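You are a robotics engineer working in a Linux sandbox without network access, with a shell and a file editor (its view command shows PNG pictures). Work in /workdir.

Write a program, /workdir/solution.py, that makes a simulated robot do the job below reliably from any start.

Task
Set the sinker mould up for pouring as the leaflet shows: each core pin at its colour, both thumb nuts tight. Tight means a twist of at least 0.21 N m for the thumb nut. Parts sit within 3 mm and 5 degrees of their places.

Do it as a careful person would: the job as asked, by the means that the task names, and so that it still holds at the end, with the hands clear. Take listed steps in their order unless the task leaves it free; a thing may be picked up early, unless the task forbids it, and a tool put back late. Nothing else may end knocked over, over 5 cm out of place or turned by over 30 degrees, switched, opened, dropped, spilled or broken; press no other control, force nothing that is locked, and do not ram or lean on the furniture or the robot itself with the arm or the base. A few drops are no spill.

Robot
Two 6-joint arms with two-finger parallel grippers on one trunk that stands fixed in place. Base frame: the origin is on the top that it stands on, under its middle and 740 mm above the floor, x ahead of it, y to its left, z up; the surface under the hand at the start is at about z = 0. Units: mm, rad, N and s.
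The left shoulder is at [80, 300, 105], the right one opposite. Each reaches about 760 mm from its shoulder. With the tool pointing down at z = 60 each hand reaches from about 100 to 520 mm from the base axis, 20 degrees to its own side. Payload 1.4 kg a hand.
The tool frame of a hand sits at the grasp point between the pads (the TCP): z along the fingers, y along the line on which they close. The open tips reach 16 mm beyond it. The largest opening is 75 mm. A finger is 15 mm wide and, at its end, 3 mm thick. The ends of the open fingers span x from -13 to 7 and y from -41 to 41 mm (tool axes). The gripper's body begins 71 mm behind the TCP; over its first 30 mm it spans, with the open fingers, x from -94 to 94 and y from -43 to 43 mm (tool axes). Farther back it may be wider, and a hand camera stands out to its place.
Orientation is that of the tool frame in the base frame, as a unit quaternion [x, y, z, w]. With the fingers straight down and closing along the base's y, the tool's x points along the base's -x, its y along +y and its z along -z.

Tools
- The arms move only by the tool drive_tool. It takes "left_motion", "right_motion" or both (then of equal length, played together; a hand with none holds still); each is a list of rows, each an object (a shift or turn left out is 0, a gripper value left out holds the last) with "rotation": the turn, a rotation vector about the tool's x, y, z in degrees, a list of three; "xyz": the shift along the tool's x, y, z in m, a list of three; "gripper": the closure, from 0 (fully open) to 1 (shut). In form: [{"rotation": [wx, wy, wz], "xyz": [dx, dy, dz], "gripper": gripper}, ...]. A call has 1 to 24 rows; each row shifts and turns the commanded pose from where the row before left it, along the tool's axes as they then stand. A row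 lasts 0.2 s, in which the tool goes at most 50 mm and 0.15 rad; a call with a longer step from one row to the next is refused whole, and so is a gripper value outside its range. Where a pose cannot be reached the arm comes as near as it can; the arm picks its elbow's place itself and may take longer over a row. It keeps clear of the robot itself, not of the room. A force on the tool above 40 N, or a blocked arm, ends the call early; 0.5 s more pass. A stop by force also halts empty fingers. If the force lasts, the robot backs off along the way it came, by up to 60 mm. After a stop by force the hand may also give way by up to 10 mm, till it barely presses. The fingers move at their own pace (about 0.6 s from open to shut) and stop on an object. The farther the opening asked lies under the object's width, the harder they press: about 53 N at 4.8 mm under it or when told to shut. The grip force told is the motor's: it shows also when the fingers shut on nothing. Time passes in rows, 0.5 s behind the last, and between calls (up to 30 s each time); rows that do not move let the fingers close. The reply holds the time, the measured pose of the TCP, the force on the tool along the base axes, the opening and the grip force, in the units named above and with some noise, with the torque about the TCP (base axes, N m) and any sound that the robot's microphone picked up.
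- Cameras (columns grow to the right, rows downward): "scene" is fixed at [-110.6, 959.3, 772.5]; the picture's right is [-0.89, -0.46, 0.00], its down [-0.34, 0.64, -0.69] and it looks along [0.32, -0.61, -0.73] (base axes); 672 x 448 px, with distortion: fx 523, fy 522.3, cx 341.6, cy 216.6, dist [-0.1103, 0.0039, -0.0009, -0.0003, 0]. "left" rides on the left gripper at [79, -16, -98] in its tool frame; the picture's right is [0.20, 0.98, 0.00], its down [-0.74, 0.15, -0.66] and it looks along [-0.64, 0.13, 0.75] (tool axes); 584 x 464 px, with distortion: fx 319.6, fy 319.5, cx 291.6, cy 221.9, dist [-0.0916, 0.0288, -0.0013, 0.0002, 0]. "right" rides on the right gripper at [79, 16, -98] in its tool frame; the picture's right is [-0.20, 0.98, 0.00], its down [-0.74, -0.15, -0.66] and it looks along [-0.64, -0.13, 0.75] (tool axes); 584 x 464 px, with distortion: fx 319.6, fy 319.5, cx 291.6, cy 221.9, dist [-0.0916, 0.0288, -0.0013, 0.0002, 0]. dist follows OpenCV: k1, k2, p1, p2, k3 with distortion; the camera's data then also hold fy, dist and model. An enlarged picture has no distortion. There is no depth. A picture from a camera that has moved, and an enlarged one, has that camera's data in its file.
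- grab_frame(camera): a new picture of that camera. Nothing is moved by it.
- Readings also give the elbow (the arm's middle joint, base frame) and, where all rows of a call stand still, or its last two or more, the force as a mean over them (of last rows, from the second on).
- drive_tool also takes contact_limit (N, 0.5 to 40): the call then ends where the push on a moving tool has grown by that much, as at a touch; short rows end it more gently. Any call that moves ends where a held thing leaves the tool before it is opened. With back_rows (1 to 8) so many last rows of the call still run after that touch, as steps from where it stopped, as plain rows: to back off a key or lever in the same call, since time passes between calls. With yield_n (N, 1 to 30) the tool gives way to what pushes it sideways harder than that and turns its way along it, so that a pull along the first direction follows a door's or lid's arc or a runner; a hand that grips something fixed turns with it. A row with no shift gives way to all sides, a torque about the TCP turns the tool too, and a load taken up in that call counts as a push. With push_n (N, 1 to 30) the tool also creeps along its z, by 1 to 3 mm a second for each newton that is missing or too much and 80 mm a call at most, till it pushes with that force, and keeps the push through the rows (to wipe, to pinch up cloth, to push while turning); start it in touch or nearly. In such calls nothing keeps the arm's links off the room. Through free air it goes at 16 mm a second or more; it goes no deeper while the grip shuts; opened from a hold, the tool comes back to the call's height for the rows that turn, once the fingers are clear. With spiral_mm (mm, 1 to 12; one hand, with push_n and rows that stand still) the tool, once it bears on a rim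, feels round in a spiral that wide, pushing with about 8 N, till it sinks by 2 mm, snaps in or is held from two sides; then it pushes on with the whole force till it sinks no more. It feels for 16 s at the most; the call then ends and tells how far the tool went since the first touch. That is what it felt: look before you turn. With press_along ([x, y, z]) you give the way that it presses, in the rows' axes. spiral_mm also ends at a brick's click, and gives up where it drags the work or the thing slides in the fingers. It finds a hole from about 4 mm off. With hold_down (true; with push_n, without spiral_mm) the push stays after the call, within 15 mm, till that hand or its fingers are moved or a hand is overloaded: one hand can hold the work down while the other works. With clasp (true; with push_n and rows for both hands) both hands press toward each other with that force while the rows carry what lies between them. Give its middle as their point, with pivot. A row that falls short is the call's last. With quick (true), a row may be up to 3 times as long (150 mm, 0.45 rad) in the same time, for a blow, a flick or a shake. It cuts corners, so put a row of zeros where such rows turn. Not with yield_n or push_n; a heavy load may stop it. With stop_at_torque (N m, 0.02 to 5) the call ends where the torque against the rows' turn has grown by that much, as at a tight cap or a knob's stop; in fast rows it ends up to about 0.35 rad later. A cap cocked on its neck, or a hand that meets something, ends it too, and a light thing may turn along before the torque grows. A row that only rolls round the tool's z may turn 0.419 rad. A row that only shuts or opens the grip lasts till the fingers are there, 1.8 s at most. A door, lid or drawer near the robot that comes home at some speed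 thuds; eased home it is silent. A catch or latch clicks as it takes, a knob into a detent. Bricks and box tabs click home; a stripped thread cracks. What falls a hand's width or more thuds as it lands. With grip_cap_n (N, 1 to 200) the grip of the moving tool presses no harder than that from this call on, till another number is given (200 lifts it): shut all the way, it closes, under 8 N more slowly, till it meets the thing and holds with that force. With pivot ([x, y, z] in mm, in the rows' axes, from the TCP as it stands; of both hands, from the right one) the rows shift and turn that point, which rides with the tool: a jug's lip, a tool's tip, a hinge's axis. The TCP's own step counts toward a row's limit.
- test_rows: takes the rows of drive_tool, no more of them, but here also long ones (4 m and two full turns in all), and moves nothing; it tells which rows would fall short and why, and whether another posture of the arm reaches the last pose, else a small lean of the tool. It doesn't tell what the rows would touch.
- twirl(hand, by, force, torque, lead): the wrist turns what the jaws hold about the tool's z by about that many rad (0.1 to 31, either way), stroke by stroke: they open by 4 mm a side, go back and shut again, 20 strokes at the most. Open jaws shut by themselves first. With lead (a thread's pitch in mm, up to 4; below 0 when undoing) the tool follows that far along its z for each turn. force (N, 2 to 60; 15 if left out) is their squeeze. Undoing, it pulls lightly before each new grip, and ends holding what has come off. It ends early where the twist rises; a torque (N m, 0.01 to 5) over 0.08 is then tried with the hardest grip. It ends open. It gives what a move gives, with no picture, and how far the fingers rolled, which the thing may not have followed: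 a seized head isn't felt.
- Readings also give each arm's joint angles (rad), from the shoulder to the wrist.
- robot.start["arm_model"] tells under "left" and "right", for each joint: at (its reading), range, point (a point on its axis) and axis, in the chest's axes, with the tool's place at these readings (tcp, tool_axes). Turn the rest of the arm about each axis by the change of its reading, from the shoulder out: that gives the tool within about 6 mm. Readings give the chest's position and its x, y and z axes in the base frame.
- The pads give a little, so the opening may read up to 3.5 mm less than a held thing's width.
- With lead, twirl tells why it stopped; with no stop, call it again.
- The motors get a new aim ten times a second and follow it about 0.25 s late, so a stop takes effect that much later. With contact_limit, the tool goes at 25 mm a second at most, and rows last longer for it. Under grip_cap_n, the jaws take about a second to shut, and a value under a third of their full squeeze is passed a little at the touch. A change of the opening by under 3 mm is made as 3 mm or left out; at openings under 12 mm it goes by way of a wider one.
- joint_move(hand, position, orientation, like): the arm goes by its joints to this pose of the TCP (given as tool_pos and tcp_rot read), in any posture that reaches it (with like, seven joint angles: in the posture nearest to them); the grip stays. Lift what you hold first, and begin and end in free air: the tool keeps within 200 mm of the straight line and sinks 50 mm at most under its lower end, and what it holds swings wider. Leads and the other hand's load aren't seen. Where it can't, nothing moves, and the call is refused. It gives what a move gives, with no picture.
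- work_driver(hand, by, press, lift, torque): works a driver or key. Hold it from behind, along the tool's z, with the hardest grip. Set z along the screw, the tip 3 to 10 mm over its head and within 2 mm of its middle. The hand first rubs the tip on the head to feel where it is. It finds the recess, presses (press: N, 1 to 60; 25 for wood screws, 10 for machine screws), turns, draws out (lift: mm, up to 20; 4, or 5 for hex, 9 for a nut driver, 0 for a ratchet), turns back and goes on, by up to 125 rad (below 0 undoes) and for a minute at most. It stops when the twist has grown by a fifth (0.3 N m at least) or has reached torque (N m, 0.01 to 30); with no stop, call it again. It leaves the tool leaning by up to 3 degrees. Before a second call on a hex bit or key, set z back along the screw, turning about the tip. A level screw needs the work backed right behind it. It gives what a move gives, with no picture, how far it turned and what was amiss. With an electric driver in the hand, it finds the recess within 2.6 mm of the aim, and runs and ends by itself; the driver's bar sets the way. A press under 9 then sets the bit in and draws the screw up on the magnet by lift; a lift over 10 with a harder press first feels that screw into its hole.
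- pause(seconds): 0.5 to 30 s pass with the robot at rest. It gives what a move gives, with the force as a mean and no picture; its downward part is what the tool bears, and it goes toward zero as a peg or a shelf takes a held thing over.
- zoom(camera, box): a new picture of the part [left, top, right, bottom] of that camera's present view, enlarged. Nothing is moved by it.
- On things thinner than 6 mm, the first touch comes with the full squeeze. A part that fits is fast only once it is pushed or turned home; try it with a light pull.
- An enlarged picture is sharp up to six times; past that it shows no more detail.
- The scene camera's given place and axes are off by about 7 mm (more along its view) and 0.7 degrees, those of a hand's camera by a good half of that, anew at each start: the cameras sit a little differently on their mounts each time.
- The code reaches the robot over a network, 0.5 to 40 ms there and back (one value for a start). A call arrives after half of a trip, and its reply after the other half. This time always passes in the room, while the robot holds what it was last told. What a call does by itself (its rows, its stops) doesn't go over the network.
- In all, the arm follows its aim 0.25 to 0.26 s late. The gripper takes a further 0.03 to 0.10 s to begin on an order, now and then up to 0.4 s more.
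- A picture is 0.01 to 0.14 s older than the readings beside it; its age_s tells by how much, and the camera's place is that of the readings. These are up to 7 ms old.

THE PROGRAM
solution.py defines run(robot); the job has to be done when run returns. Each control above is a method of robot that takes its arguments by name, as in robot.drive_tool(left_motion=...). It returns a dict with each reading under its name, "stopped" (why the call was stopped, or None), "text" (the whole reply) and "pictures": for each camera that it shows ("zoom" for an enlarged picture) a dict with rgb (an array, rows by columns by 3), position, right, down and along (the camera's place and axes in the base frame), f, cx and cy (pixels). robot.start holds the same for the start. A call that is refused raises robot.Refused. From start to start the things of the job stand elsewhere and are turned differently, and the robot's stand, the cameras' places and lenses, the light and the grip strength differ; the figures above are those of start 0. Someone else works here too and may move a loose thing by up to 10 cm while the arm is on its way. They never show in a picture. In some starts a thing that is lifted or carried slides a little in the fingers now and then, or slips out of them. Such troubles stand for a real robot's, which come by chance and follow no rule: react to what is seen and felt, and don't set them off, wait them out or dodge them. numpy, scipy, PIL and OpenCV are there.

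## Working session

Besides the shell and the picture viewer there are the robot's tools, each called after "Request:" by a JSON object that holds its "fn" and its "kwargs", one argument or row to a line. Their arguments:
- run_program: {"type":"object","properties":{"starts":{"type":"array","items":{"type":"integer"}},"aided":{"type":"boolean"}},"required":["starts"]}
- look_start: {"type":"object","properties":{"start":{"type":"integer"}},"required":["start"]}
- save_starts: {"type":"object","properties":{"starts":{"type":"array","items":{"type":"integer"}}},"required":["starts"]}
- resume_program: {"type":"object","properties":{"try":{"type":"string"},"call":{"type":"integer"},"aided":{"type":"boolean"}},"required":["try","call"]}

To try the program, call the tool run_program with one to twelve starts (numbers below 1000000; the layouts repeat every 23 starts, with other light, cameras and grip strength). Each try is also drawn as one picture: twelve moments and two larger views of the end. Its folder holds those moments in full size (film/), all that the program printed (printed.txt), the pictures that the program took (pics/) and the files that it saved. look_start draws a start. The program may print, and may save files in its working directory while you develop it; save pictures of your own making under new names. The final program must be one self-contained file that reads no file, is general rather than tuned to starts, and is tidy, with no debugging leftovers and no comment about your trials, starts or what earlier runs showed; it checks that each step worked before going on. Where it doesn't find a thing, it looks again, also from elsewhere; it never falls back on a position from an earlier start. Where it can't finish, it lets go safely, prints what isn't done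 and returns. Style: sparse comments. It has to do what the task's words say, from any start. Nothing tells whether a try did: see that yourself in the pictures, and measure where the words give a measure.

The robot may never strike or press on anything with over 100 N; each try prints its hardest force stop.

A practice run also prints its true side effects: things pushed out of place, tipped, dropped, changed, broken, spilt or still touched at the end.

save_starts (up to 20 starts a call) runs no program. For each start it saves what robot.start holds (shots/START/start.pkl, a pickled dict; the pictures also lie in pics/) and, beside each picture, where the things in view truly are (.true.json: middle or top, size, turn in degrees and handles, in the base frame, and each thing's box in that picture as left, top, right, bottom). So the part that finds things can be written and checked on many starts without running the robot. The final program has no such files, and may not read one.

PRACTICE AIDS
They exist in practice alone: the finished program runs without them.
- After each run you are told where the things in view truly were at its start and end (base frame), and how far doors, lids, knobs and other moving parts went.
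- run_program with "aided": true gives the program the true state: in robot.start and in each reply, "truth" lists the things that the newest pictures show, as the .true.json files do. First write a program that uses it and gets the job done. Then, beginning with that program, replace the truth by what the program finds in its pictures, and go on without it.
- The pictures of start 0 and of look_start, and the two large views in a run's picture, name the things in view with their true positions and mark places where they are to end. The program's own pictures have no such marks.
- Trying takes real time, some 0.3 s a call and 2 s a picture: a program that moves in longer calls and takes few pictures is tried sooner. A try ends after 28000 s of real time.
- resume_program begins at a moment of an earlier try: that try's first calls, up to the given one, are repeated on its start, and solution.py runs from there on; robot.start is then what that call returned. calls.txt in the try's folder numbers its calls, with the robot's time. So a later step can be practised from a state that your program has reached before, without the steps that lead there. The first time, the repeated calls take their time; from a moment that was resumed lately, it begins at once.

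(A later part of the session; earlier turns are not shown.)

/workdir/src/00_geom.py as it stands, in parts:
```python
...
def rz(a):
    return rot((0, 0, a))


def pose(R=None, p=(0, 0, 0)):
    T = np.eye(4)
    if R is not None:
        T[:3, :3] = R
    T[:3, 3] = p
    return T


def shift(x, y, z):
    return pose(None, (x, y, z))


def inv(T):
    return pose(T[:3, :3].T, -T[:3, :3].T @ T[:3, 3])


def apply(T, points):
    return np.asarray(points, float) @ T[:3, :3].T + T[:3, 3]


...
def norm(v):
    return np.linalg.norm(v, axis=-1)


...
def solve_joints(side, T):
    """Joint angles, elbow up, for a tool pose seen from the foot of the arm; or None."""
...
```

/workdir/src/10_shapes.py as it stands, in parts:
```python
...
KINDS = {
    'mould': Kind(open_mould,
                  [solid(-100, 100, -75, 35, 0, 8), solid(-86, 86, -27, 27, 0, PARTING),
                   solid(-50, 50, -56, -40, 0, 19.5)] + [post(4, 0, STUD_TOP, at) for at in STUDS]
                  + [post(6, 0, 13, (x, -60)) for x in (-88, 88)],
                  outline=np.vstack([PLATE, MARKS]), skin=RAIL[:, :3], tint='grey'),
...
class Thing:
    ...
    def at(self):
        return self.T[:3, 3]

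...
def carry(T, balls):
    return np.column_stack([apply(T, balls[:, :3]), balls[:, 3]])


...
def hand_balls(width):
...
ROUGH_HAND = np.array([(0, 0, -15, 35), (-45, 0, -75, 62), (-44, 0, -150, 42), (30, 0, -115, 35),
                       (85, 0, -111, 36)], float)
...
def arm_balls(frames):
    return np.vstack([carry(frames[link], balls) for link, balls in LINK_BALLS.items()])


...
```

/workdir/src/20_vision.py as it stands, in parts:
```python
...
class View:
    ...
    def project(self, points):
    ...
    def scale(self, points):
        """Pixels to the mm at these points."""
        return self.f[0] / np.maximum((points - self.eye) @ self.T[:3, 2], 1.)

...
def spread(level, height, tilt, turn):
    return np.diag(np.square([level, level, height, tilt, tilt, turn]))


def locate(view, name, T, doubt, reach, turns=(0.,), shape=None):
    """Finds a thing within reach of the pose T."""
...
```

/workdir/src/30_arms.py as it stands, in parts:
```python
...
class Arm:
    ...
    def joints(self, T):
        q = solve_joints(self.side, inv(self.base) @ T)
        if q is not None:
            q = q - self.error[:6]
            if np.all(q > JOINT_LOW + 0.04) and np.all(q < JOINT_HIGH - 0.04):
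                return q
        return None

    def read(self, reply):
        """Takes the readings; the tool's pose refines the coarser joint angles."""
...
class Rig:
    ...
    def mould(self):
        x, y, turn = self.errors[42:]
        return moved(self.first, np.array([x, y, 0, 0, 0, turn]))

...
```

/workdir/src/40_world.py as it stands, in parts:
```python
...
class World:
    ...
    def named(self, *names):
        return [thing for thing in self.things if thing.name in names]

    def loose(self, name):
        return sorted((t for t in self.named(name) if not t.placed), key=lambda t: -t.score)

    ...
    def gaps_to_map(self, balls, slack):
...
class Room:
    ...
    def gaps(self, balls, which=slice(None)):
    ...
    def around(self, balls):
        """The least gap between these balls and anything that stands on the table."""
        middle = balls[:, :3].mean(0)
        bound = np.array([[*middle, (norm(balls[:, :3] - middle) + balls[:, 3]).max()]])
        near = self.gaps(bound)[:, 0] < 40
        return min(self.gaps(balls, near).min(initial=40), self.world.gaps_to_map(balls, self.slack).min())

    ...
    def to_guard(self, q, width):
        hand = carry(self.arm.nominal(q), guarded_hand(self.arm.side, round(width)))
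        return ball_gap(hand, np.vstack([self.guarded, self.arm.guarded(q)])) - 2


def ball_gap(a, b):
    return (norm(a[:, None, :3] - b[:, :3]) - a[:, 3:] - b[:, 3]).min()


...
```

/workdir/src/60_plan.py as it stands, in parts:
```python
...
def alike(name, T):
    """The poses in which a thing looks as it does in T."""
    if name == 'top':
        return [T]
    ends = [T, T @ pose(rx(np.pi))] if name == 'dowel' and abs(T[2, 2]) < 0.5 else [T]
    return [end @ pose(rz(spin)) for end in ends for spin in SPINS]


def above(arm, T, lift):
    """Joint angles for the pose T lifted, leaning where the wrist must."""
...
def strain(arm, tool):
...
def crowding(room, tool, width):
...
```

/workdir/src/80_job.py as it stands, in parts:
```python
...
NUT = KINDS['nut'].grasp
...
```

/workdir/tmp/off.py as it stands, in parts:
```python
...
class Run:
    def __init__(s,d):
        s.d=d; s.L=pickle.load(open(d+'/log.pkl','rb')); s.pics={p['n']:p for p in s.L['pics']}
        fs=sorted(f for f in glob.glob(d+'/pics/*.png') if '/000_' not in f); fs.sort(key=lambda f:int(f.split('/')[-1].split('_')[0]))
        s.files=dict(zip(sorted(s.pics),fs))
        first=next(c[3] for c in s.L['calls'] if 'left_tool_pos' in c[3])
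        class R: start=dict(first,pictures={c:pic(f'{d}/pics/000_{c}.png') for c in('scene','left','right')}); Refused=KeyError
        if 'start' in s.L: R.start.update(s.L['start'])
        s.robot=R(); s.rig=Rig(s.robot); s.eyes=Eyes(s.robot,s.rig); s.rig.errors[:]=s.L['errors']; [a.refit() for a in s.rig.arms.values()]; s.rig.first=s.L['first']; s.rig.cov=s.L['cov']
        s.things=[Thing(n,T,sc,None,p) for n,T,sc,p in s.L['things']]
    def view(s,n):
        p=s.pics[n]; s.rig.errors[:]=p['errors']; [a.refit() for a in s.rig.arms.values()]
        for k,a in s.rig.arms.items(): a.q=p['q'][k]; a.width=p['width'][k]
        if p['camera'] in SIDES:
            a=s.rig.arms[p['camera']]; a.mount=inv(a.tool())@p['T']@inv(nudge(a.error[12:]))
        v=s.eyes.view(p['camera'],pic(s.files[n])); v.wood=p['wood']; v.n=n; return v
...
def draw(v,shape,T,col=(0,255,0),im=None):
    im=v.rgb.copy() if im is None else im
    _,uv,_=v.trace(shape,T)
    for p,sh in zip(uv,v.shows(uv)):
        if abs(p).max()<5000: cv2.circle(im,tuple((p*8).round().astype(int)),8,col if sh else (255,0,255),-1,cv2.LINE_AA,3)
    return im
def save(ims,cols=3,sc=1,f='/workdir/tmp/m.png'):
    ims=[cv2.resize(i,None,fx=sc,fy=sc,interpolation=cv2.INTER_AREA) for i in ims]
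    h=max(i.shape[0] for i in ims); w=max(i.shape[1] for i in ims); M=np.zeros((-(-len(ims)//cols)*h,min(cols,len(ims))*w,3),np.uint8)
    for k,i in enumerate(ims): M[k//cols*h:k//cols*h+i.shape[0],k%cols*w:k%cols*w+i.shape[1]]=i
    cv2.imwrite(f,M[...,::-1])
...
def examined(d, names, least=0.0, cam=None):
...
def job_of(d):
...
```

```bash
cd /workdir && grep -E "plan|TROUBLE|LOSE|CALIB|have|examine.*dowel" runs/021_start16/log.txt | cut -c1-200 | head -36; echo; grep -E "plan|TROUBLE|LOSE|CALIB|examine.*dowel" runs/021_start19/log.txt | cut -c1-250 | sed -n '8,26p'
```

```text
[8 9s] CALIBRATE left
[54 82s] examine left dowel[354.5 466.3  14. ] z[-0.    0.01  1.  ] s0.67 -> dowel[352.  461.7  22. ] z[-0. -0.  1.] s0.82
[58 82s] examine left dowel[127.6 243.3  13.9] z[-0.  0.  1.] s0.73 -> dowel[127.4 243.3  14. ] z[-0.  0.  1.] s0.75
[60 82s] examine left dowel[215.3 210.6  14. ] z[ 0.01 -0.    1.  ] s0.46 -> dowel[215.3 210.8  14. ] z[0. 0. 1.] s0.29
[70 82s] examine scene dowel[319.1 306.   14. ] z[-0. -0.  1.] s0.52 -> dowel[319.2 306.4  14. ] z[-0.01  0.    1.  ] s0.00
[73 82s] examine scene dowel[319.2 306.   14. ] z[-0. -0.  1.] s0.51 -> dowel[319.8 305.8  14. ] z[-0.  0.  1.] s0.25
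[77 82s] examine scene dowel[ 254.5 -128.5   14. ] z[-0.01 -0.02  1.  ] s0.46 -> dowel[ 254.  -128.7   14. ] z[-0.    0.01  1.  ] s0.37
[103 126s] have stand[0. 0. 0.] z[0. 0. 1.] s0.00
[103 126s] have foot[ 51.1 289.   -3.8] z[-0. -0.  1.] s0.00
[103 126s] have foot[  60. -300.    0.] z[0. 0. 1.] s0.00
[103 126s] have mould[284.7 248.3   0. ] z[0. 0. 1.] s0.00
[103 126s] have top[400.1 232.2   8. ] z[ 0. -0.  1.] s0.84
[103 126s] have peg board[304.9 -50.8   0. ] z[0. 0. 1.] s0.86
[103 126s] have spacer[331.9 312.5   5. ] z[-0.  0.  1.] s0.86
[103 126s] have dowel[352.  461.7  22. ] z[-0. -0.  1.] s0.82
[103 126s] have nut[426.6  43.    7.5] z[-0.01  0.01  1.  ] s0.81
[103 126s] have dowel[127.4 243.3  14. ] z[-0.  0.  1.] s0.75
[103 126s] have spacer[178.6 173.6   5. ] z[-0.01 -0.01  1.  ] s0.86
[103 126s] have nut[261.8  78.8   7.5] z[-0. -0.  1.] s0.80
[103 126s] have yellow[278.1 541.4   6.5] z[-0.89  0.47 -0.  ] s0.94
[103 126s] have red[235.1 422.6  14.7] z[ 1.   -0.02  0.01] s0.76
[103 126s] have pin board[312.2 467.5   0. ] z[0. 0. 1.] s0.72
[103 126s] have blue[176.8 457.2   6.7] z[-0.41 -0.91 -0.02] s0.92
[103 126s] plan dowel[352.  461.7  22. ] z[-0. -0.  1.] s0.82 [54. 13. 27.] left 0.42 slack 0 grasp [ 9.  0. 18.  0.] z [ 0.  0. -1.] q [-0.53  0.49  1.55  1.16  1.57  0.04] stop None
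[106 131s] examine left dowel[352.  461.7  22. ] z[-0. -0.  1.] s0.82 -> dowel[353.3 465.   22. ] z[ 0. -0.  1.] s0.79
[111 138s] examine left dowel[353.3 465.   22. ] z[ 0. -0.  1.] s0.82 -> dowel[353.  465.9  22. ] z[0. 0. 1.] s0.77
[143 185s] LOSE dowel[127.4 243.3  14. ] z[-0.  0.  1.] s0.75
[152 193s] examine scene dowel[127.4 244.6  14. ] z[-0.  0.  1.] s0.72 -> dowel[127.2 244.2  14. ] z[0.   0.01 1.  ] s0.82
[153 193s] examine scene dowel[319.2 306.1  14. ] z[-0. -0.  1.] s0.54 -> dowel[301.5 294.7  40. ] z[-0.   -0.01  1.  ] s0.00
[153 193s] TROUBLE in choose there is no way to take the dowel
[153 193s] TROUBLE in install there is no way to take the dowel
[153 193s] LOSE dowel[127.2 244.2  14. ] z[0.   0.01 1.  ] s0.82
[158 203s] examine left dowel[127.9 243.9  13.9] z[-0.  0.  1.] s0.66 -> dowel[127.7 244.   14. ] z[-0.01  0.    1.  ] s0.90
[158 203s] TROUBLE in choose there is no way to take the dowel
[158 203s] TROUBLE in install there is no way to take the dowel
[158 203s] LOSE dowel[127.7 244.   14. ] z[-0.01  0.    1.  ] s0.90

[164 210s] examine left dowel[370.9  30.4  14. ] z[-0.  0.  1.] s0.55 -> dowel[347.   35.3  30. ] z[-0.01  0.    1.  ] s0.31
[166 210s] examine left dowel[336.1 -12.1  14.1] z[ 0.   -0.01  1.  ] s0.47 -> dowel[318.5  -6.   27.3] z[-0.01 -0.    1.  ] s0.28
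[171 210s] examine left dowel[371.   30.3  14. ] z[-0.  0.  1.] s0.58 -> dowel[347.2  35.2  30. ] z[-0.01  0.01  1.  ] s0.34
[205 244s] examine left dowel[429.2 334.6   5. ] z[ 0.99 -0.13  0.01] s0.71 -> dowel[429.2 334.5   5.1] z[ 0.99 -0.14  0.01] s0.83
[205 244s] plan dowel[429.2 334.5   5.1] z[ 0.99 -0.14  0.01] s0.83 [-54.  13.  27.] left 16.12 slack 0 grasp [  9. -50.  18.   1.] z [ 0.64 -0.09 -0.76] q [-0.17  0.03  2.36  0.07  1.36 -0.28] stop None
[208 252s] examine left dowel[429.2 334.5   5.1] z[ 0.99 -0.14  0.01] s0.83 -> dowel[433.9 336.    5.2] z[ 0.99 -0.15  0.02] s0.63
[211 256s] examine left dowel[433.9 336.    5.2] z[-0.99  0.15 -0.02] s0.83 -> dowel[438.7 334.8   5. ] z[-0.99  0.15 -0.01] s0.32
[213 259s] LOSE dowel[433.9 336.    5.2] z[-0.99  0.15 -0.02] s0.83
[218 262s] examine left dowel[429.8 333.9   5.2] z[ 0.99 -0.14  0.01] s0.70 -> dowel[429.7 334.    5.1] z[ 0.99 -0.15  0.01] s0.79
[218 262s] plan dowel[429.7 334.    5.1] z[ 0.99 -0.15  0.01] s0.79 [-54.  13.  27.] left 16.12 slack 0 grasp [  9. -50.  18.   1.] z [ 0.65 -0.1  -0.76] q [-0.17  0.03  2.36  0.07  1.35 -0.28] stop None
[221 269s] examine left dowel[429.7 334.    5.1] z[ 0.99 -0.15  0.01] s0.79 -> dowel[434.5 336.    5.2] z[ 0.99 -0.15  0.03] s0.63
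[228 280s] examine left dowel[434.5 336.    5.2] z[-0.99  0.15 -0.03] s0.79 -> dowel[438.7 334.4   5. ] z[-0.99  0.14 -0.01] s0.33
[230 283s] LOSE dowel[434.5 336.    5.2] z[-0.99  0.15 -0.03] s0.79
[235 287s] examine left dowel[430.1 334.1   5. ] z[ 0.99 -0.14  0.01] s0.78 -> dowel[429.9 334.1   5.1] z[ 0.99 -0.15  0.01] s0.78
[235 287s] plan dowel[429.9 334.1   5.1] z[ 0.99 -0.15  0.01] s0.78 [-54.  13.  27.] left 16.12 slack 0 grasp [  9. -50.  18.   1.] z [ 0.65 -0.1  -0.76] q [-0.17  0.03  2.36  0.07  1.36 -0.28] stop None
[238 293s] examine left dowel[429.9 334.1   5.1] z[ 0.99 -0.15  0.01] s0.78 -> dowel[434.9 336.2   5.2] z[ 0.99 -0.15  0.03] s0.59
[241 297s] examine left dowel[434.9 336.2   5.2] z[-0.99  0.15 -0.03] s0.78 -> dowel[436.7 335.4   5.1] z[-0.99  0.17 -0.01] s0.34
[243 299s] LOSE dowel[434.9 336.2   5.2] z[-0.99  0.15 -0.03] s0.78
[249 304s] examine left dowel[430.3 334.1   5.1] z[ 0.99 -0.14  0.01] s0.71 -> dowel[430.2 334.2   5.1] z[ 0.99 -0.15  0.02] s0.81
```

```bash
cd /workdir
sed -n '/^\[41[0-9] /,/^\[46[0-9] /p' runs/021_start2/log.txt | grep -E "plan|load|LAY|examine left dowel" | cut -c1-230; grep -E "plan dowel" runs/021_start2/log.txt | cut -c1-230; echo; grep -B9 -A8 "not in the fingers" runs/021_start12/log.txt | cut -c1-200 | head -24; for s in 3 9 13 7; do echo == $s; grep -B2 -A4 -E "LOSE (spacer|nut)" runs/021_start$s/log.txt | grep -E "examine|LOSE" | cut -c1-170; done
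```

```text
[411 437s] examine left dowel[274.8 479.    5.2] z[-0.    1.    0.02] s0.85 -> dowel[275.1 476.7   5. ] z[0. 1. 0.] s0.77
[414 441s] examine left dowel[275.1 476.7   5. ] z[0. 1. 0.] s0.85 -> dowel[275.3 477.5   5. ] z[0. 1. 0.] s0.79
[419 448s] load 0.85 w 8.90 [ 5.11 -0.43 16.5 ] [-0.882, -0.002, -0.471]
[429 547s] plan dowel[275.3 477.9   5.2] z[0.01 1.   0.01] s0.85 [-54.  13.  27.] left 14.43 slack 0 grasp [ 9. 62. 18.  1.] z [-0.   -0.46 -0.89] q [-0.98  0.61  1.62  1.29  1.28  0.53] stop None
[432 579s] examine left dowel[275.3 477.9   5.2] z[0.01 1.   0.01] s0.85 -> dowel[255.1 473.7   5. ] z[-0.01  1.   -0.  ] s0.00
[439 585s] examine left dowel[270.7 513.    4.9] z[ 0.91  0.41 -0.  ] s0.69 -> dowel[270.6 512.9   5. ] z[ 0.91  0.42 -0.  ] s0.79
[439 585s] plan dowel[270.6 512.9   5. ] z[ 0.91  0.42 -0.  ] s0.79 [-54.  13.  27.] left 19.45 slack 0 grasp [  9. -50.  18.   1.] z [ 0.58  0.27 -0.77] q [-0.96 -0.25  2.57  0.16  1.22 -0.44] stop None
[442 592s] examine left dowel[270.6 512.9   5. ] z[ 0.91  0.42 -0.  ] s0.79 -> dowel[273.3 518.5   5.1] z[0.91 0.42 0.02] s0.76
[442 592s] plan dowel[273.3 518.5   5.1] z[-0.91 -0.42 -0.02] s0.79 [-54.  13.  27.] left 22.31 slack 1 grasp [  9. -50.   8.   1.] z [ 0.59  0.28 -0.76] q [-0.96 -0.23  2.57  0.13  1.21 -0.44] stop None
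[446 596s] examine left dowel[273.3 518.5   5.1] z[-0.91 -0.42 -0.02] s0.79 -> dowel[274.1 518.7   5.2] z[-0.91 -0.42 -0.02] s0.71
[449 600s] examine left dowel[274.1 518.7   5.2] z[-0.91 -0.42 -0.02] s0.79 -> dowel[274.2 519.1   5.2] z[-0.91 -0.42 -0.01] s0.66
[454 607s] load 0.69 w 8.90 [-1.51 -0.13 18.13] [0.758, 0.006, -0.652]
[458 611s] LAY dowel [230.  490.   14.4] [ 0.09 -0.05  1.  ]
[124 112s] plan dowel[240.5 615.9  22. ] z[-0.01  0.    1.  ] s0.87 [54. 13. 27.] left 6.82 slack 0 grasp [  9. -30.  18.   0.] z [-0.48  0.13 -0.87] q [-0.77  0.71  1.37  1.32  1.98 -0.98] stop None
[408 427s] plan dowel[274.8 479.    5.2] z[-0.    1.    0.02] s0.85 [-54.  13.  27.] left 14.74 slack 0 grasp [ 9. 62. 18.  1.] z [ 0.   -0.46 -0.89] q [-0.98  0.61  1.63  1.28  1.28  0.54] stop None
[429 547s] plan dowel[275.3 477.9   5.2] z[0.01 1.   0.01] s0.85 [-54.  13.  27.] left 14.43 slack 0 grasp [ 9. 62. 18.  1.] z [-0.   -0.46 -0.89] q [-0.98  0.61  1.62  1.29  1.28  0.53] stop None
[439 585s] plan dowel[270.6 512.9   5. ] z[ 0.91  0.42 -0.  ] s0.79 [-54.  13.  27.] left 19.45 slack 0 grasp [  9. -50.  18.   1.] z [ 0.58  0.27 -0.77] q [-0.96 -0.25  2.57  0.16  1.22 -0.44] stop None
[442 592s] plan dowel[273.3 518.5   5.1] z[-0.91 -0.42 -0.02] s0.79 [-54.  13.  27.] left 22.31 slack 1 grasp [  9. -50.   8.   1.] z [ 0.59  0.28 -0.76] q [-0.96 -0.23  2.57  0.13  1.21 -0.44] stop None
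[473 649s] plan dowel[230.  490.   14.4] z[ 0.09 -0.05  1.  ] s0.79 [-54.  13.  27.] left 0.85 slack 0 grasp [ 9.  0. 18.  0.] z [-0.09  0.05 -1.  ] q [-0.83  0.17  2.    0.97  1.64  0.21] stop None

[126 168s] placed dowel 0.86 [-0.23 -0.02 -0.08  0.08 -0.06 -0.  ]
[126 168s] DONE
[126 168s] ===== ['dowel']
[126 168s] plan dowel[211.1 322.   22. ] z[-0.   -0.01  1.  ] s0.84 [-54.  13.  27.] left 2.19 slack 0 grasp [ 9.  0. 18.  0.] z [ 0.    0.01 -1.  ] q [-0.31 -0.3   2.41  1.03  1.59  0.7 ] stop None
[129 172s] go left [210. 322.  86.] [-0.31 -0.34  2.26  1.23  1.59  0.71] err [-1.1  0.4 -0.1]
[130 172s] examine left dowel[211.1 322.   22. ] z[-0.   -0.01  1.  ] s0.84 -> dowel[210.4 320.3  22. ] z[-0.  0.  1.] s0.84
[132 176s]   glide z 58.50 miss [-0.45 -0.11 -0.2 ] ()  F [-0.3, -1.2, 0.2]
[133 176s] examine left dowel[210.4 320.3  22. ] z[-0.  0.  1.] s0.84 -> dowel[210.4 320.8  22. ] z[-0.    0.01  1.  ] s0.81
[135 180s]   glide z 41.50 miss [ 0.1  -0.53 -0.75] (0.1,)  F [0.8, -0.5, 0.3]
[137 183s] TROUBLE in see_load the dowel is not in the fingers
[137 183s] TROUBLE in install the dowel is not in the fingers
[137 183s] MISHAP free_hands
[140 188s] LOSE dowel[208.3 320.4  91.7] z[ 0.01 -0.    1.  ] s0.84
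[144 195s] go left [161. 681. 244.] [-1.69  0.31  1.29  1.49  0.8   1.74] err [-1.1 -0.5 -0.7]
[147 195s] examine left dowel[211.1 316.1  14. ] z[-0. -0.  1.] s0.82 -> dowel[211.  315.8  14. ] z[-0.    0.01  1.  ] s0.61
[147 195s] ===== ['dowel']
[147 195s] plan dowel[211.  315.8  14. ] z[-0.    0.01  1.  ] s0.61 [-54.  13.  27.] left 2.93 slack 0 grasp [ 9.  0. 18.  0.] z [ 0.   -0.01 -1.  ] q [ 0.2  -0.47  2.55  1.07  1.57 -1.65] stop None
[153 210s] go left [211. 315.  78.] [ 0.21 -0.5   2.38  1.26  1.57 -1.64] err [-0.1 -0.9 -0.8]
[154 210s] examine left dowel[211.  315.8  14. ] z[-0.    0.01  1.  ] s0.61 -> dowel[210.6 319.5  22. ] z[-0.01 -0.    1.  ] s0.73
== 3
[496 650s] examine left spacer[447.1  12.    5. ] z[ 0.01 -0.    1.  ] s0.87 -> spacer[450.8  -5.7  31.3] z[0. 0. 1.] s0.00
[498 652s] LOSE spacer[447.1  12.    5. ] z[ 0.01 -0.    1.  ] s0.87
[504 656s] examine left spacer[453.2  12.4   4.9] z[-0.  0.  1.] s0.87 -> spacer[453.   12.7   5. ] z[-0. -0.  1.] s0.90
== 9
[725 920s] examine left nut[237.  -14.3   7.5] z[-0. -0.  1.] s0.77 -> nut[249.9 -30.7  28.6] z[-0. -0.  1.] s0.00
[727 922s] LOSE nut[237.  -14.3   7.5] z[-0. -0.  1.] s0.77
[733 926s] examine left nut[170.4  27.6   7. ] z[-0.01 -0.    1.  ] s0.70 -> nut[170.2  28.    7.5] z[-0.01 -0.    1.  ] s0.70
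== 13
[672 982s] examine left nut[387.2 164.5   7.5] z[ 0.01 -0.    1.  ] s0.79 -> nut[377.5 154.8  32.4] z[0. 0. 1.] s0.29
[674 984s] LOSE nut[387.2 164.5   7.5] z[ 0.01 -0.    1.  ] s0.79
[679 987s] examine left nut[391.4 159.2   7.2] z[0. 0. 1.] s0.90 -> nut[391.3 159.5   7.5] z[-0.01  0.01  1.  ] s0.77
== 7
[533 742s] examine left spacer[ 200.4 -165.6    5. ] z[0. 0. 1.] s0.67 -> spacer[ 211.5 -170.8   27.2] z[-0. -0.  1.] s0.32
[535 744s] LOSE spacer[ 200.4 -165.6    5. ] z[0. 0. 1.] s0.67
[540 748s] examine left dowel[264.7 -19.5   5.4] z[-1.    0.01  0.01] s0.57 -> dowel[264.2 -20.    5.1] z[-1.    0.01  0.02] s0.56
[541 748s] examine left spacer[ 203.8 -173.     4.9] z[0. 0. 1.] s0.48 -> spacer[ 206.  -177.4    5. ] z[-0.01  0.    1.  ] s0.34
```

```bash
cd /workdir && cat > tmp/t.py <<'E'
from off import *
def parts(room,q,w):
    frames=room.arm.frames(q); hand=carry(frames[-1],hand_balls(round(w))); limbs=arm_balls(frames); rough=np.vstack([limbs,carry(frames[-1],ROUGH_HAND)])
    return np.array([room.gaps(hand).min(),room.world.gaps_to_map(hand,room.slack).min(),room.around(limbs[-4:]),(hand[:,2]-hand[:,3]).min()*2,ball_gap(rough[2:],room.balls)+15,room.to_guard(q,w)]).round().astype(int)
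j=job_of('runs/021_start3'); arm=j.arms[1]; L=j.arms[0]
r=Run('runs/021_start3'); c=[c for c in r.L['calls'] if c[0]>900 and 'left_tool_pos' in c[3]][0]; L.read(c[3]); print(L.q)
T=shift(*apply(j.mould.T,(-72,-6,59.5)))
room=j.room(arm,[t for t in j.world.named('nut','spacer') if norm(t.at-T[:3,3])<40],1)
for spin in np.arange(0,-6.3,-.3):
    q=arm.joints(T@pose(rz(spin))@inv(NUT.hold)); q0=solve_joints(arm.side,inv(arm.base)@T@pose(rz(spin))@inv(NUT.hold))
    print(round(spin,1),q0,None if q is None else parts(room,q,48))
j=job_of('runs/021_start16'); th=j.world.loose('dowel')[0]; print(th.at,j.arms[0].base[:3,3],j.arms[0].q)
for arm in j.arms:
  room=j.room(arm,[th],1)
  for t in range(-60,61,10):
    g=replace(KINDS['dowel'].grasp,tilt=np.radians(t)); out=[]
    for T in alike('dowel',th.T):
        tool=T@inv(g.hold); s=strain(arm,tool)
        if s<np.inf: p=parts(room,arm.joints(tool),20); out.append((p.min(),round(s,1),p.tolist(),tool[:3,2].round(1).tolist(),round(crowding(room,tool,20),1)))
    print(arm.name,t,re.sub(r'np.\w+64','',str(sorted(out)[::-1][:2])))
E
python tmp/t.py
```

```text
[-0.01 -0.46  1.6   1.4   1.56  0.  ]
0.0 [0.91 1.   0.54 1.6  1.56 0.91] None
-0.3 [0.89 0.89 0.74 1.51 1.56 1.19] [ 14 153  40 112 163 193]
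-0.6 [0.89 0.8  0.9  1.44 1.56 1.49] [ 14 154  40 112 143 189]
-0.9 [0.89 0.73 1.03 1.39 1.56 1.79] [ 14 161  40 112 129 197]
-1.2 [0.9  0.67 1.13 1.34 1.56 2.1 ] None
-1.5 [0.92 0.62 1.21 1.31 1.56 2.42] None
-1.8 [0.94 0.59 1.26 1.29 1.56 2.74] None
-2.1 [0.98 0.57 1.28 1.29 1.56 3.07] None
-2.4 [ 1.01  0.58  1.27  1.29  1.56 -2.88] None
-2.7 [ 1.04  0.6   1.23  1.3   1.56 -2.55] None
-3.0 [ 1.06  0.64  1.16  1.33  1.56 -2.23] None
-3.3 [ 1.07  0.7   1.07  1.37  1.56 -1.91] [ 14 175  40 112 117 171]
-3.6 [ 1.08  0.77  0.95  1.42  1.56 -1.61] [ 14 177  40 112 107 173]
-3.9 [ 1.07  0.85  0.8   1.48  1.56 -1.31] [ 14 187  40 112 101 175]
-4.2 [ 1.06  0.95  0.62  1.56  1.56 -1.02] None
-4.5 None None
-4.8 None None
-5.1 None None
-5.4 None None
-5.7 None None
-6.0 None None
[127.61 248.06  14.  ] [ 52.07 291.81  -3.13] [-1.   -0.45  1.59  1.4   1.57 -0.  ]
left -60 [((-53), (8.8), [-37, 111, 6, -53, 227, -52], [0.4, -0.7, -0.5], inf), ((-53), (8.3), [-15, 140, 21, -53, 231, -40], [0.2, -0.8, -0.5], inf)]
left -50 [((-18), (5.6), [9, 195, 7, -18, 233, -15], [-0.2, -0.7, -0.6], inf), ((-18), (5.6), [-7, 213, 2, -18, 234, -1], [-0.4, -0.7, -0.6], inf)]
left -40 [((0), (3.9), [1, 216, 28, 17, 174, 0], [-0.5, 0.5, -0.8], inf), ((-2), (3.9), [-2, 215, 6, 19, 230, 3], [-0.5, -0.5, -0.8], inf)]
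left -30 [((8), (2.5), [8, 218, 40, 33, 220, 10], [-0.5, 0.0, -0.9], inf), ((7), (2.5), [8, 214, 35, 33, 223, 7], [-0.5, -0.1, -0.9], inf)]
left -20 [((8), (1.4), [13, 221, 40, 34, 218, 8], [-0.3, 0.0, -0.9], inf), ((2), (1.4), [15, 218, 40, 34, 213, 2], [-0.3, -0.1, -0.9], inf)]
left -10 [((-1), (0.6), [3, 198, 40, 35, 211, -1], [-0.2, 0.0, -1.0], inf), ((-8), (0.8), [5, 199, 40, 35, 197, -8], [-0.2, -0.0, -1.0], inf)]
left 0 [((-11), (0.8), [-10, 172, 40, 36, 202, -11], [-0.0, 0.0, -1.0], inf), ((-13), (0.6), [-10, 173, 40, 36, 205, -13], [-0.0, 0.0, -1.0], inf)]
left 10 [((-24), (1.9), [-13, 147, 40, 34, 194, -24], [0.2, 0.0, -1.0], inf), ((-25), (1.9), [-14, 176, 40, 34, 180, -25], [0.1, -0.1, -1.0], inf)]
left 20 [((-22), (4.7), [3, 195, 40, 32, 183, -22], [-0.2, -0.2, -0.9], inf), ((-25), (3.4), [-23, 124, 40, 32, 198, -25], [0.3, -0.1, -0.9], inf)]
left 30 [((-34), (5.5), [3, 119, 40, 30, 94, -34], [0.4, 0.4, -0.9], inf), ((-34), (4.9), [3, 210, 40, 30, 199, -34], [-0.1, -0.5, -0.9], inf)]
left 40 [((-41), (7.6), [-21, 90, 40, 29, 136, -41], [0.6, 0.2, -0.8], inf), ((-49), (8.0), [-28, 99, 36, 29, 139, -49], [0.5, -0.4, -0.8], inf)]
left 50 []
left 60 []
right -60 [((-55), (9.3), [-20, 159, -3, -55, 65, 19], [-0.8, 0.4, -0.5], inf), ((-55), (8.6), [-14, 53, 32, -55, -11, -49], [0.8, 0.2, -0.5], inf)]
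right -50 [((-20), (7.6), [-9, 183, 13, -20, 61, 18], [-0.7, 0.4, -0.6], inf), ((-55), (6.9), [-18, 77, 19, -19, -2, -55], [0.7, 0.2, -0.6], inf)]
right -40 [((-10), (6.3), [-10, 210, 38, 17, 38, 18], [-0.6, 0.3, -0.8], inf), ((-59), (5.6), [-21, 96, 1, 18, -1, -59], [0.6, 0.2, -0.8], inf)]
right -30 [((-48), (5.1), [-20, 107, -10, 33, -24, -48], [0.5, 0.1, -0.9], inf)]
right -20 []
right -10 []
right 0 []
right 10 []
right 20 []
right 30 [((-3), (3.2), [5, 138, 40, 30, -1, -3], [0.2, 0.4, -0.9], inf), ((-8), (3.9), [3, 119, 40, 30, -4, -8], [0.4, 0.4, -0.9], inf)]
right 40 [((9), (5.1), [17, 211, 40, 29, 18, 9], [-0.5, 0.5, -0.8], (0.3)), ((5), (4.0), [10, 216, 40, 29, 17, 5], [-0.3, 0.6, -0.8], (1.5))]
right 50 [((15), (5.7), [18, 216, 40, 29, 33, 15], [-0.4, 0.7, -0.6], 0.0), ((13), (5.7), [21, 205, 40, 29, 29, 13], [-0.2, 0.7, -0.6], 0.0)]
right 60 [((-22), (7.8), [-19, 202, 40, -22, 50, 21], [-0.6, 0.6, -0.5], inf), ((-23), (7.7), [30, 203, 40, -23, 43, 14], [-0.2, 0.8, -0.5], inf)]
```

```bash
cd /workdir && cat > tmp/t.py <<'E'
from off import *
r=Run('runs/021_start12')
for c in r.L['calls']:
    if 135<=c[0]<=139: print(c[0],c[1],{k:v for k,v in c[2].items() if 'motion' not in k},c[3]['clock'],c[3]['left_gripper_width'],c[3]['left_gripper_force'],c[3]['left_tool_pos'],c[3]['left_wrist_force'])
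ims=[r.view(133).rgb]
for d,name,nn in (('runs/021_start3','spacer',496),('runs/021_start13','nut',672),('runs/021_start7','spacer',533),('runs/021_start19','dowel',208),('runs/021_start19','dowel',211)):
    for r,n,name,g,T,s in examined(d,[name]):
        if n==nn:
            v=r.view(n); ims.append(draw(v,KINDS[name].shape,T,im=draw(v,KINDS[name].shape,g,(255,255,0))))
save(ims,3,.75)
E
python tmp/t.py
```

```text
135 drive_tool {} 179.8 27.4 0.1 [209.5, 318.8, 41.1] [0.8, -0.5, 0.3]
136 drive_tool {'grip_cap_n': 7} 182.1 16.8 6.0 [207.5, 319.2, 41.4] [1.6, 1.1, 1.1]
137 drive_tool {'grip_cap_n': 200} 183.0 16.2 58.9 [207.0, 319.8, 41.4] [4.9, -0.4, 0.1]
138 drive_tool {} 185.0 24.6 0.0 [206.8, 319.3, 41.4] [1.3, -1.1, 0.0]
```

View /workdir/tmp/m.png

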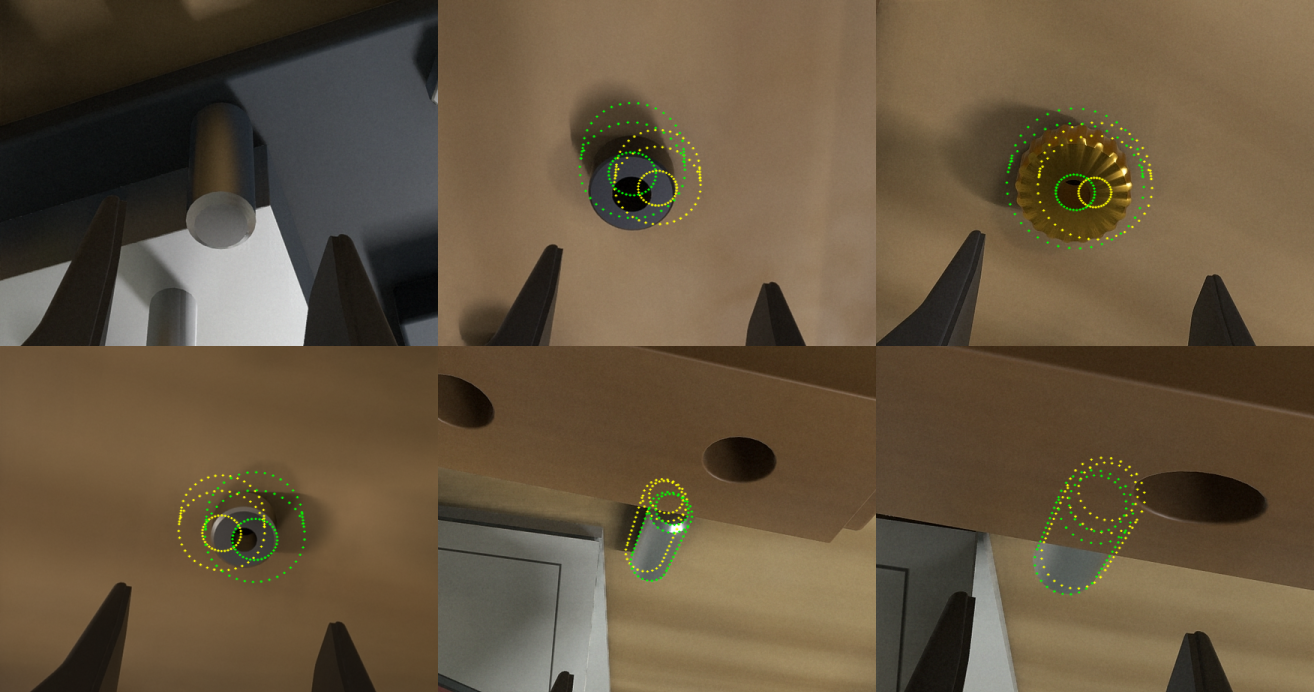

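```bash
cd /workdir && cat > tmp/t.py <<'E'
from off import *
import off
_fit=off.fit
def f(view,shape,T,e,d,reach):
    r=_fit(view,shape,T,e,d,reach); print('   ',T[:3,3],'->',r[0][:3,3],round(r[1],2),'reach',round(reach,1)); return r
off.fit=f
for d,name,nn,reach in (('runs/021_start3','spacer',496,20),('runs/021_start13','nut',672,20),('runs/021_start19','dowel',208,20)):
    for r,n,name,g,T,s in examined(d,[name]):
        if n==nn:
            v=r.view(n); print(name,g[:3,3],v.scale(g[:3,3]),v.eye)
            s=locate(v,name,g,spread(15,6,.006,.2),reach); print(s.at,s.score)
off.fit=_fit
j=job_of('runs/021_start16'); th=j.world.loose('dowel')[0]; arm=j.arms[0]; room=j.room(arm,[th],1)
for t in (-20,-30,-40):
    g=replace(KINDS['dowel'].grasp,tilt=np.radians(t))
    for T in alike('dowel',th.T):
        tool=T@inv(g.hold)
        if strain(arm,tool)<np.inf and room.at(arm.joints(tool),20)>-1:
            print(t,tool[:3,2],arm.joints(tool),[round(room.at(above(arm,tool,l),20)) for l in (0,10,25,45,70)],[round(room.at(above(arm,shift(*-tool[:2,2]*l/-tool[2,2],0)@tool,l),20)) if arm.joints(shift(*-tool[:2,2]*l/-tool[2,2],0)@tool) is not None else None for l in (10,25,45,70)])
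E
python tmp/t.py
```

```text
spacer [447.1  12.    5. ] 5.662978735184417 [441.69 -73.71 166.23]
    [453.55  13.13   5.95] -> [453.02  11.87   7.47] 0.88 reach 15.4
    [456.38   2.74   0.97] -> [454.06  -9.11  25.48] 0.16 reach 15.4
    [453.27   9.24   3.89] -> [451.59   0.93  17.61] 0.22 reach 15.4
[453.02  11.87   7.47] 0.9333643716099072
nut [387.2 164.5   7.5] 4.881544610751345 [316.37 129.21 165.66]
    [389.63 159.62   7.59] -> [379.25 155.12  29.57] 0.12 reach 13.3
    [386.49 157.07   5.71] -> [387.88 157.67   1.38] 0.16 reach 13.3
    [389.68 144.77   5.47] -> [387.81 144.96   9.28] 0.2 reach 13.3
[387.81 144.96   9.28] 0.2880440141964472
dowel [429.2 334.5   5.1] 5.563282274817629 [282.12 336.92  86.35]
    [430.38 335.74   7.25] -> [431.86 336.05   6.22] 0.64 reach 15.2
    [432.03 335.28  10.42] -> [440.44 334.91   5.94] 0.42 reach 15.2
    [422.78 352.54  -4.26] -> [424.72 352.45  -4.26] 0.22 reach 15.2
[431.86 336.05   6.22] 0.6434734110934968
-20 [-0.34  0.01 -0.94] [ 0.25 -0.12  2.44  1.22  1.49  0.27] [8, 6, 2, -2, 6] [9, 10, 12, 24]
-20 [-0.33 -0.08 -0.94] [ 0.11 -0.16  2.47  1.22  1.46  0.39] [2, 1, -2, -3, 5] [4, 6, 9, 19]
-30 [-0.5   0.   -0.87] [0.22 0.08 2.37 1.27 1.47 0.23] [8, 12, 7, 0, 6] [17, 18, 23, 38]
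-30 [-0.48 -0.12 -0.87] [0.06 0.04 2.41 1.25 1.42 0.32] [7, 7, 3, 0, 6] [12, 15, 19, 31]
-30 [-0.43 -0.25 -0.87] [-0.1  -0.01  2.46  1.24  1.37  0.42] [3, 2, 0, -1, 8] [6, 10, 14, 24]
-30 [-0.48  0.13 -0.86] [0.38 0.1  2.35 1.28 1.52 0.14] [4, 6, 8, 1, 7] [9, 17, 18, 35]
-40 [-0.46  0.46 -0.76] [ 0.69  0.29  2.27  1.34  1.64 -0.03] [0, 2, 3, 4, 1] [7, 11, 20, 27]
```

```bash
cd /workdir && cat > tmp/t.py <<'E'
from off import *
import off
_m=off.moved
def m(T,d):
    R=_m(T,d); print('     ',np.array(d),R[:3,3]); return R
for d,name,nn,reach in (('runs/021_start13','nut',672,20),):
    for r,n,name,g,T,s in examined(d,[name]):
        if n==nn:
            v=r.view(n); off.moved=m; print(v.grain)
            _fit=off.fit; first=[]
            def f(view,shape,T,e,d,reach):
                first.append(T); r=_fit(view,shape,T,e,d,reach); off.moved=_m; return r
            off.fit=f
            s=locate(v,name,g,spread(15,6,.006,.2),reach)
            im=draw(v,KINDS[name].shape,first[0]); c=v.project(first[0][:3,3]).astype(int)
            save([cv2.resize(im[c[1]-110:c[1]+110,c[0]-110:c[0]+110],None,fx=2.5,fy=2.5)])
E
python tmp/t.py
```

```text
1.2820374965667725
      [0. 0. 0. 0. 0. 0.] [387.2 164.5   7.5]
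      [ 0.26  0.01  0.99  0.03 -0.01  0.54] [389.89 159.62   8.58]
      [-2.48 -1.01  5.53  0.01 -0.    0.33] [387.41 158.61  14.11]
      [-8.62 -3.64 17.16 -0.02  0.04 -1.09] [378.79 154.97  31.27]
      [ 0.7   0.22 -1.62 -0.   -0.    0.31] [379.49 155.19  29.66]
      [-0.05  0.03 -0.1  -0.    0.01  0.1 ] [379.44 155.23  29.56]
      [-0.5  -0.17  1.    0.   -0.   -0.03] [378.94 155.05  30.55]
      [ 0.07  0.05 -0.27  0.   -0.   -0.17] [379.02 155.1   30.29]
      [ 0.19  0.03 -0.48 -0.   -0.01  0.09] [379.2  155.13  29.81]
      [ 0.05 -0.   -0.24  0.   -0.   -0.04] [379.25 155.12  29.57]
```

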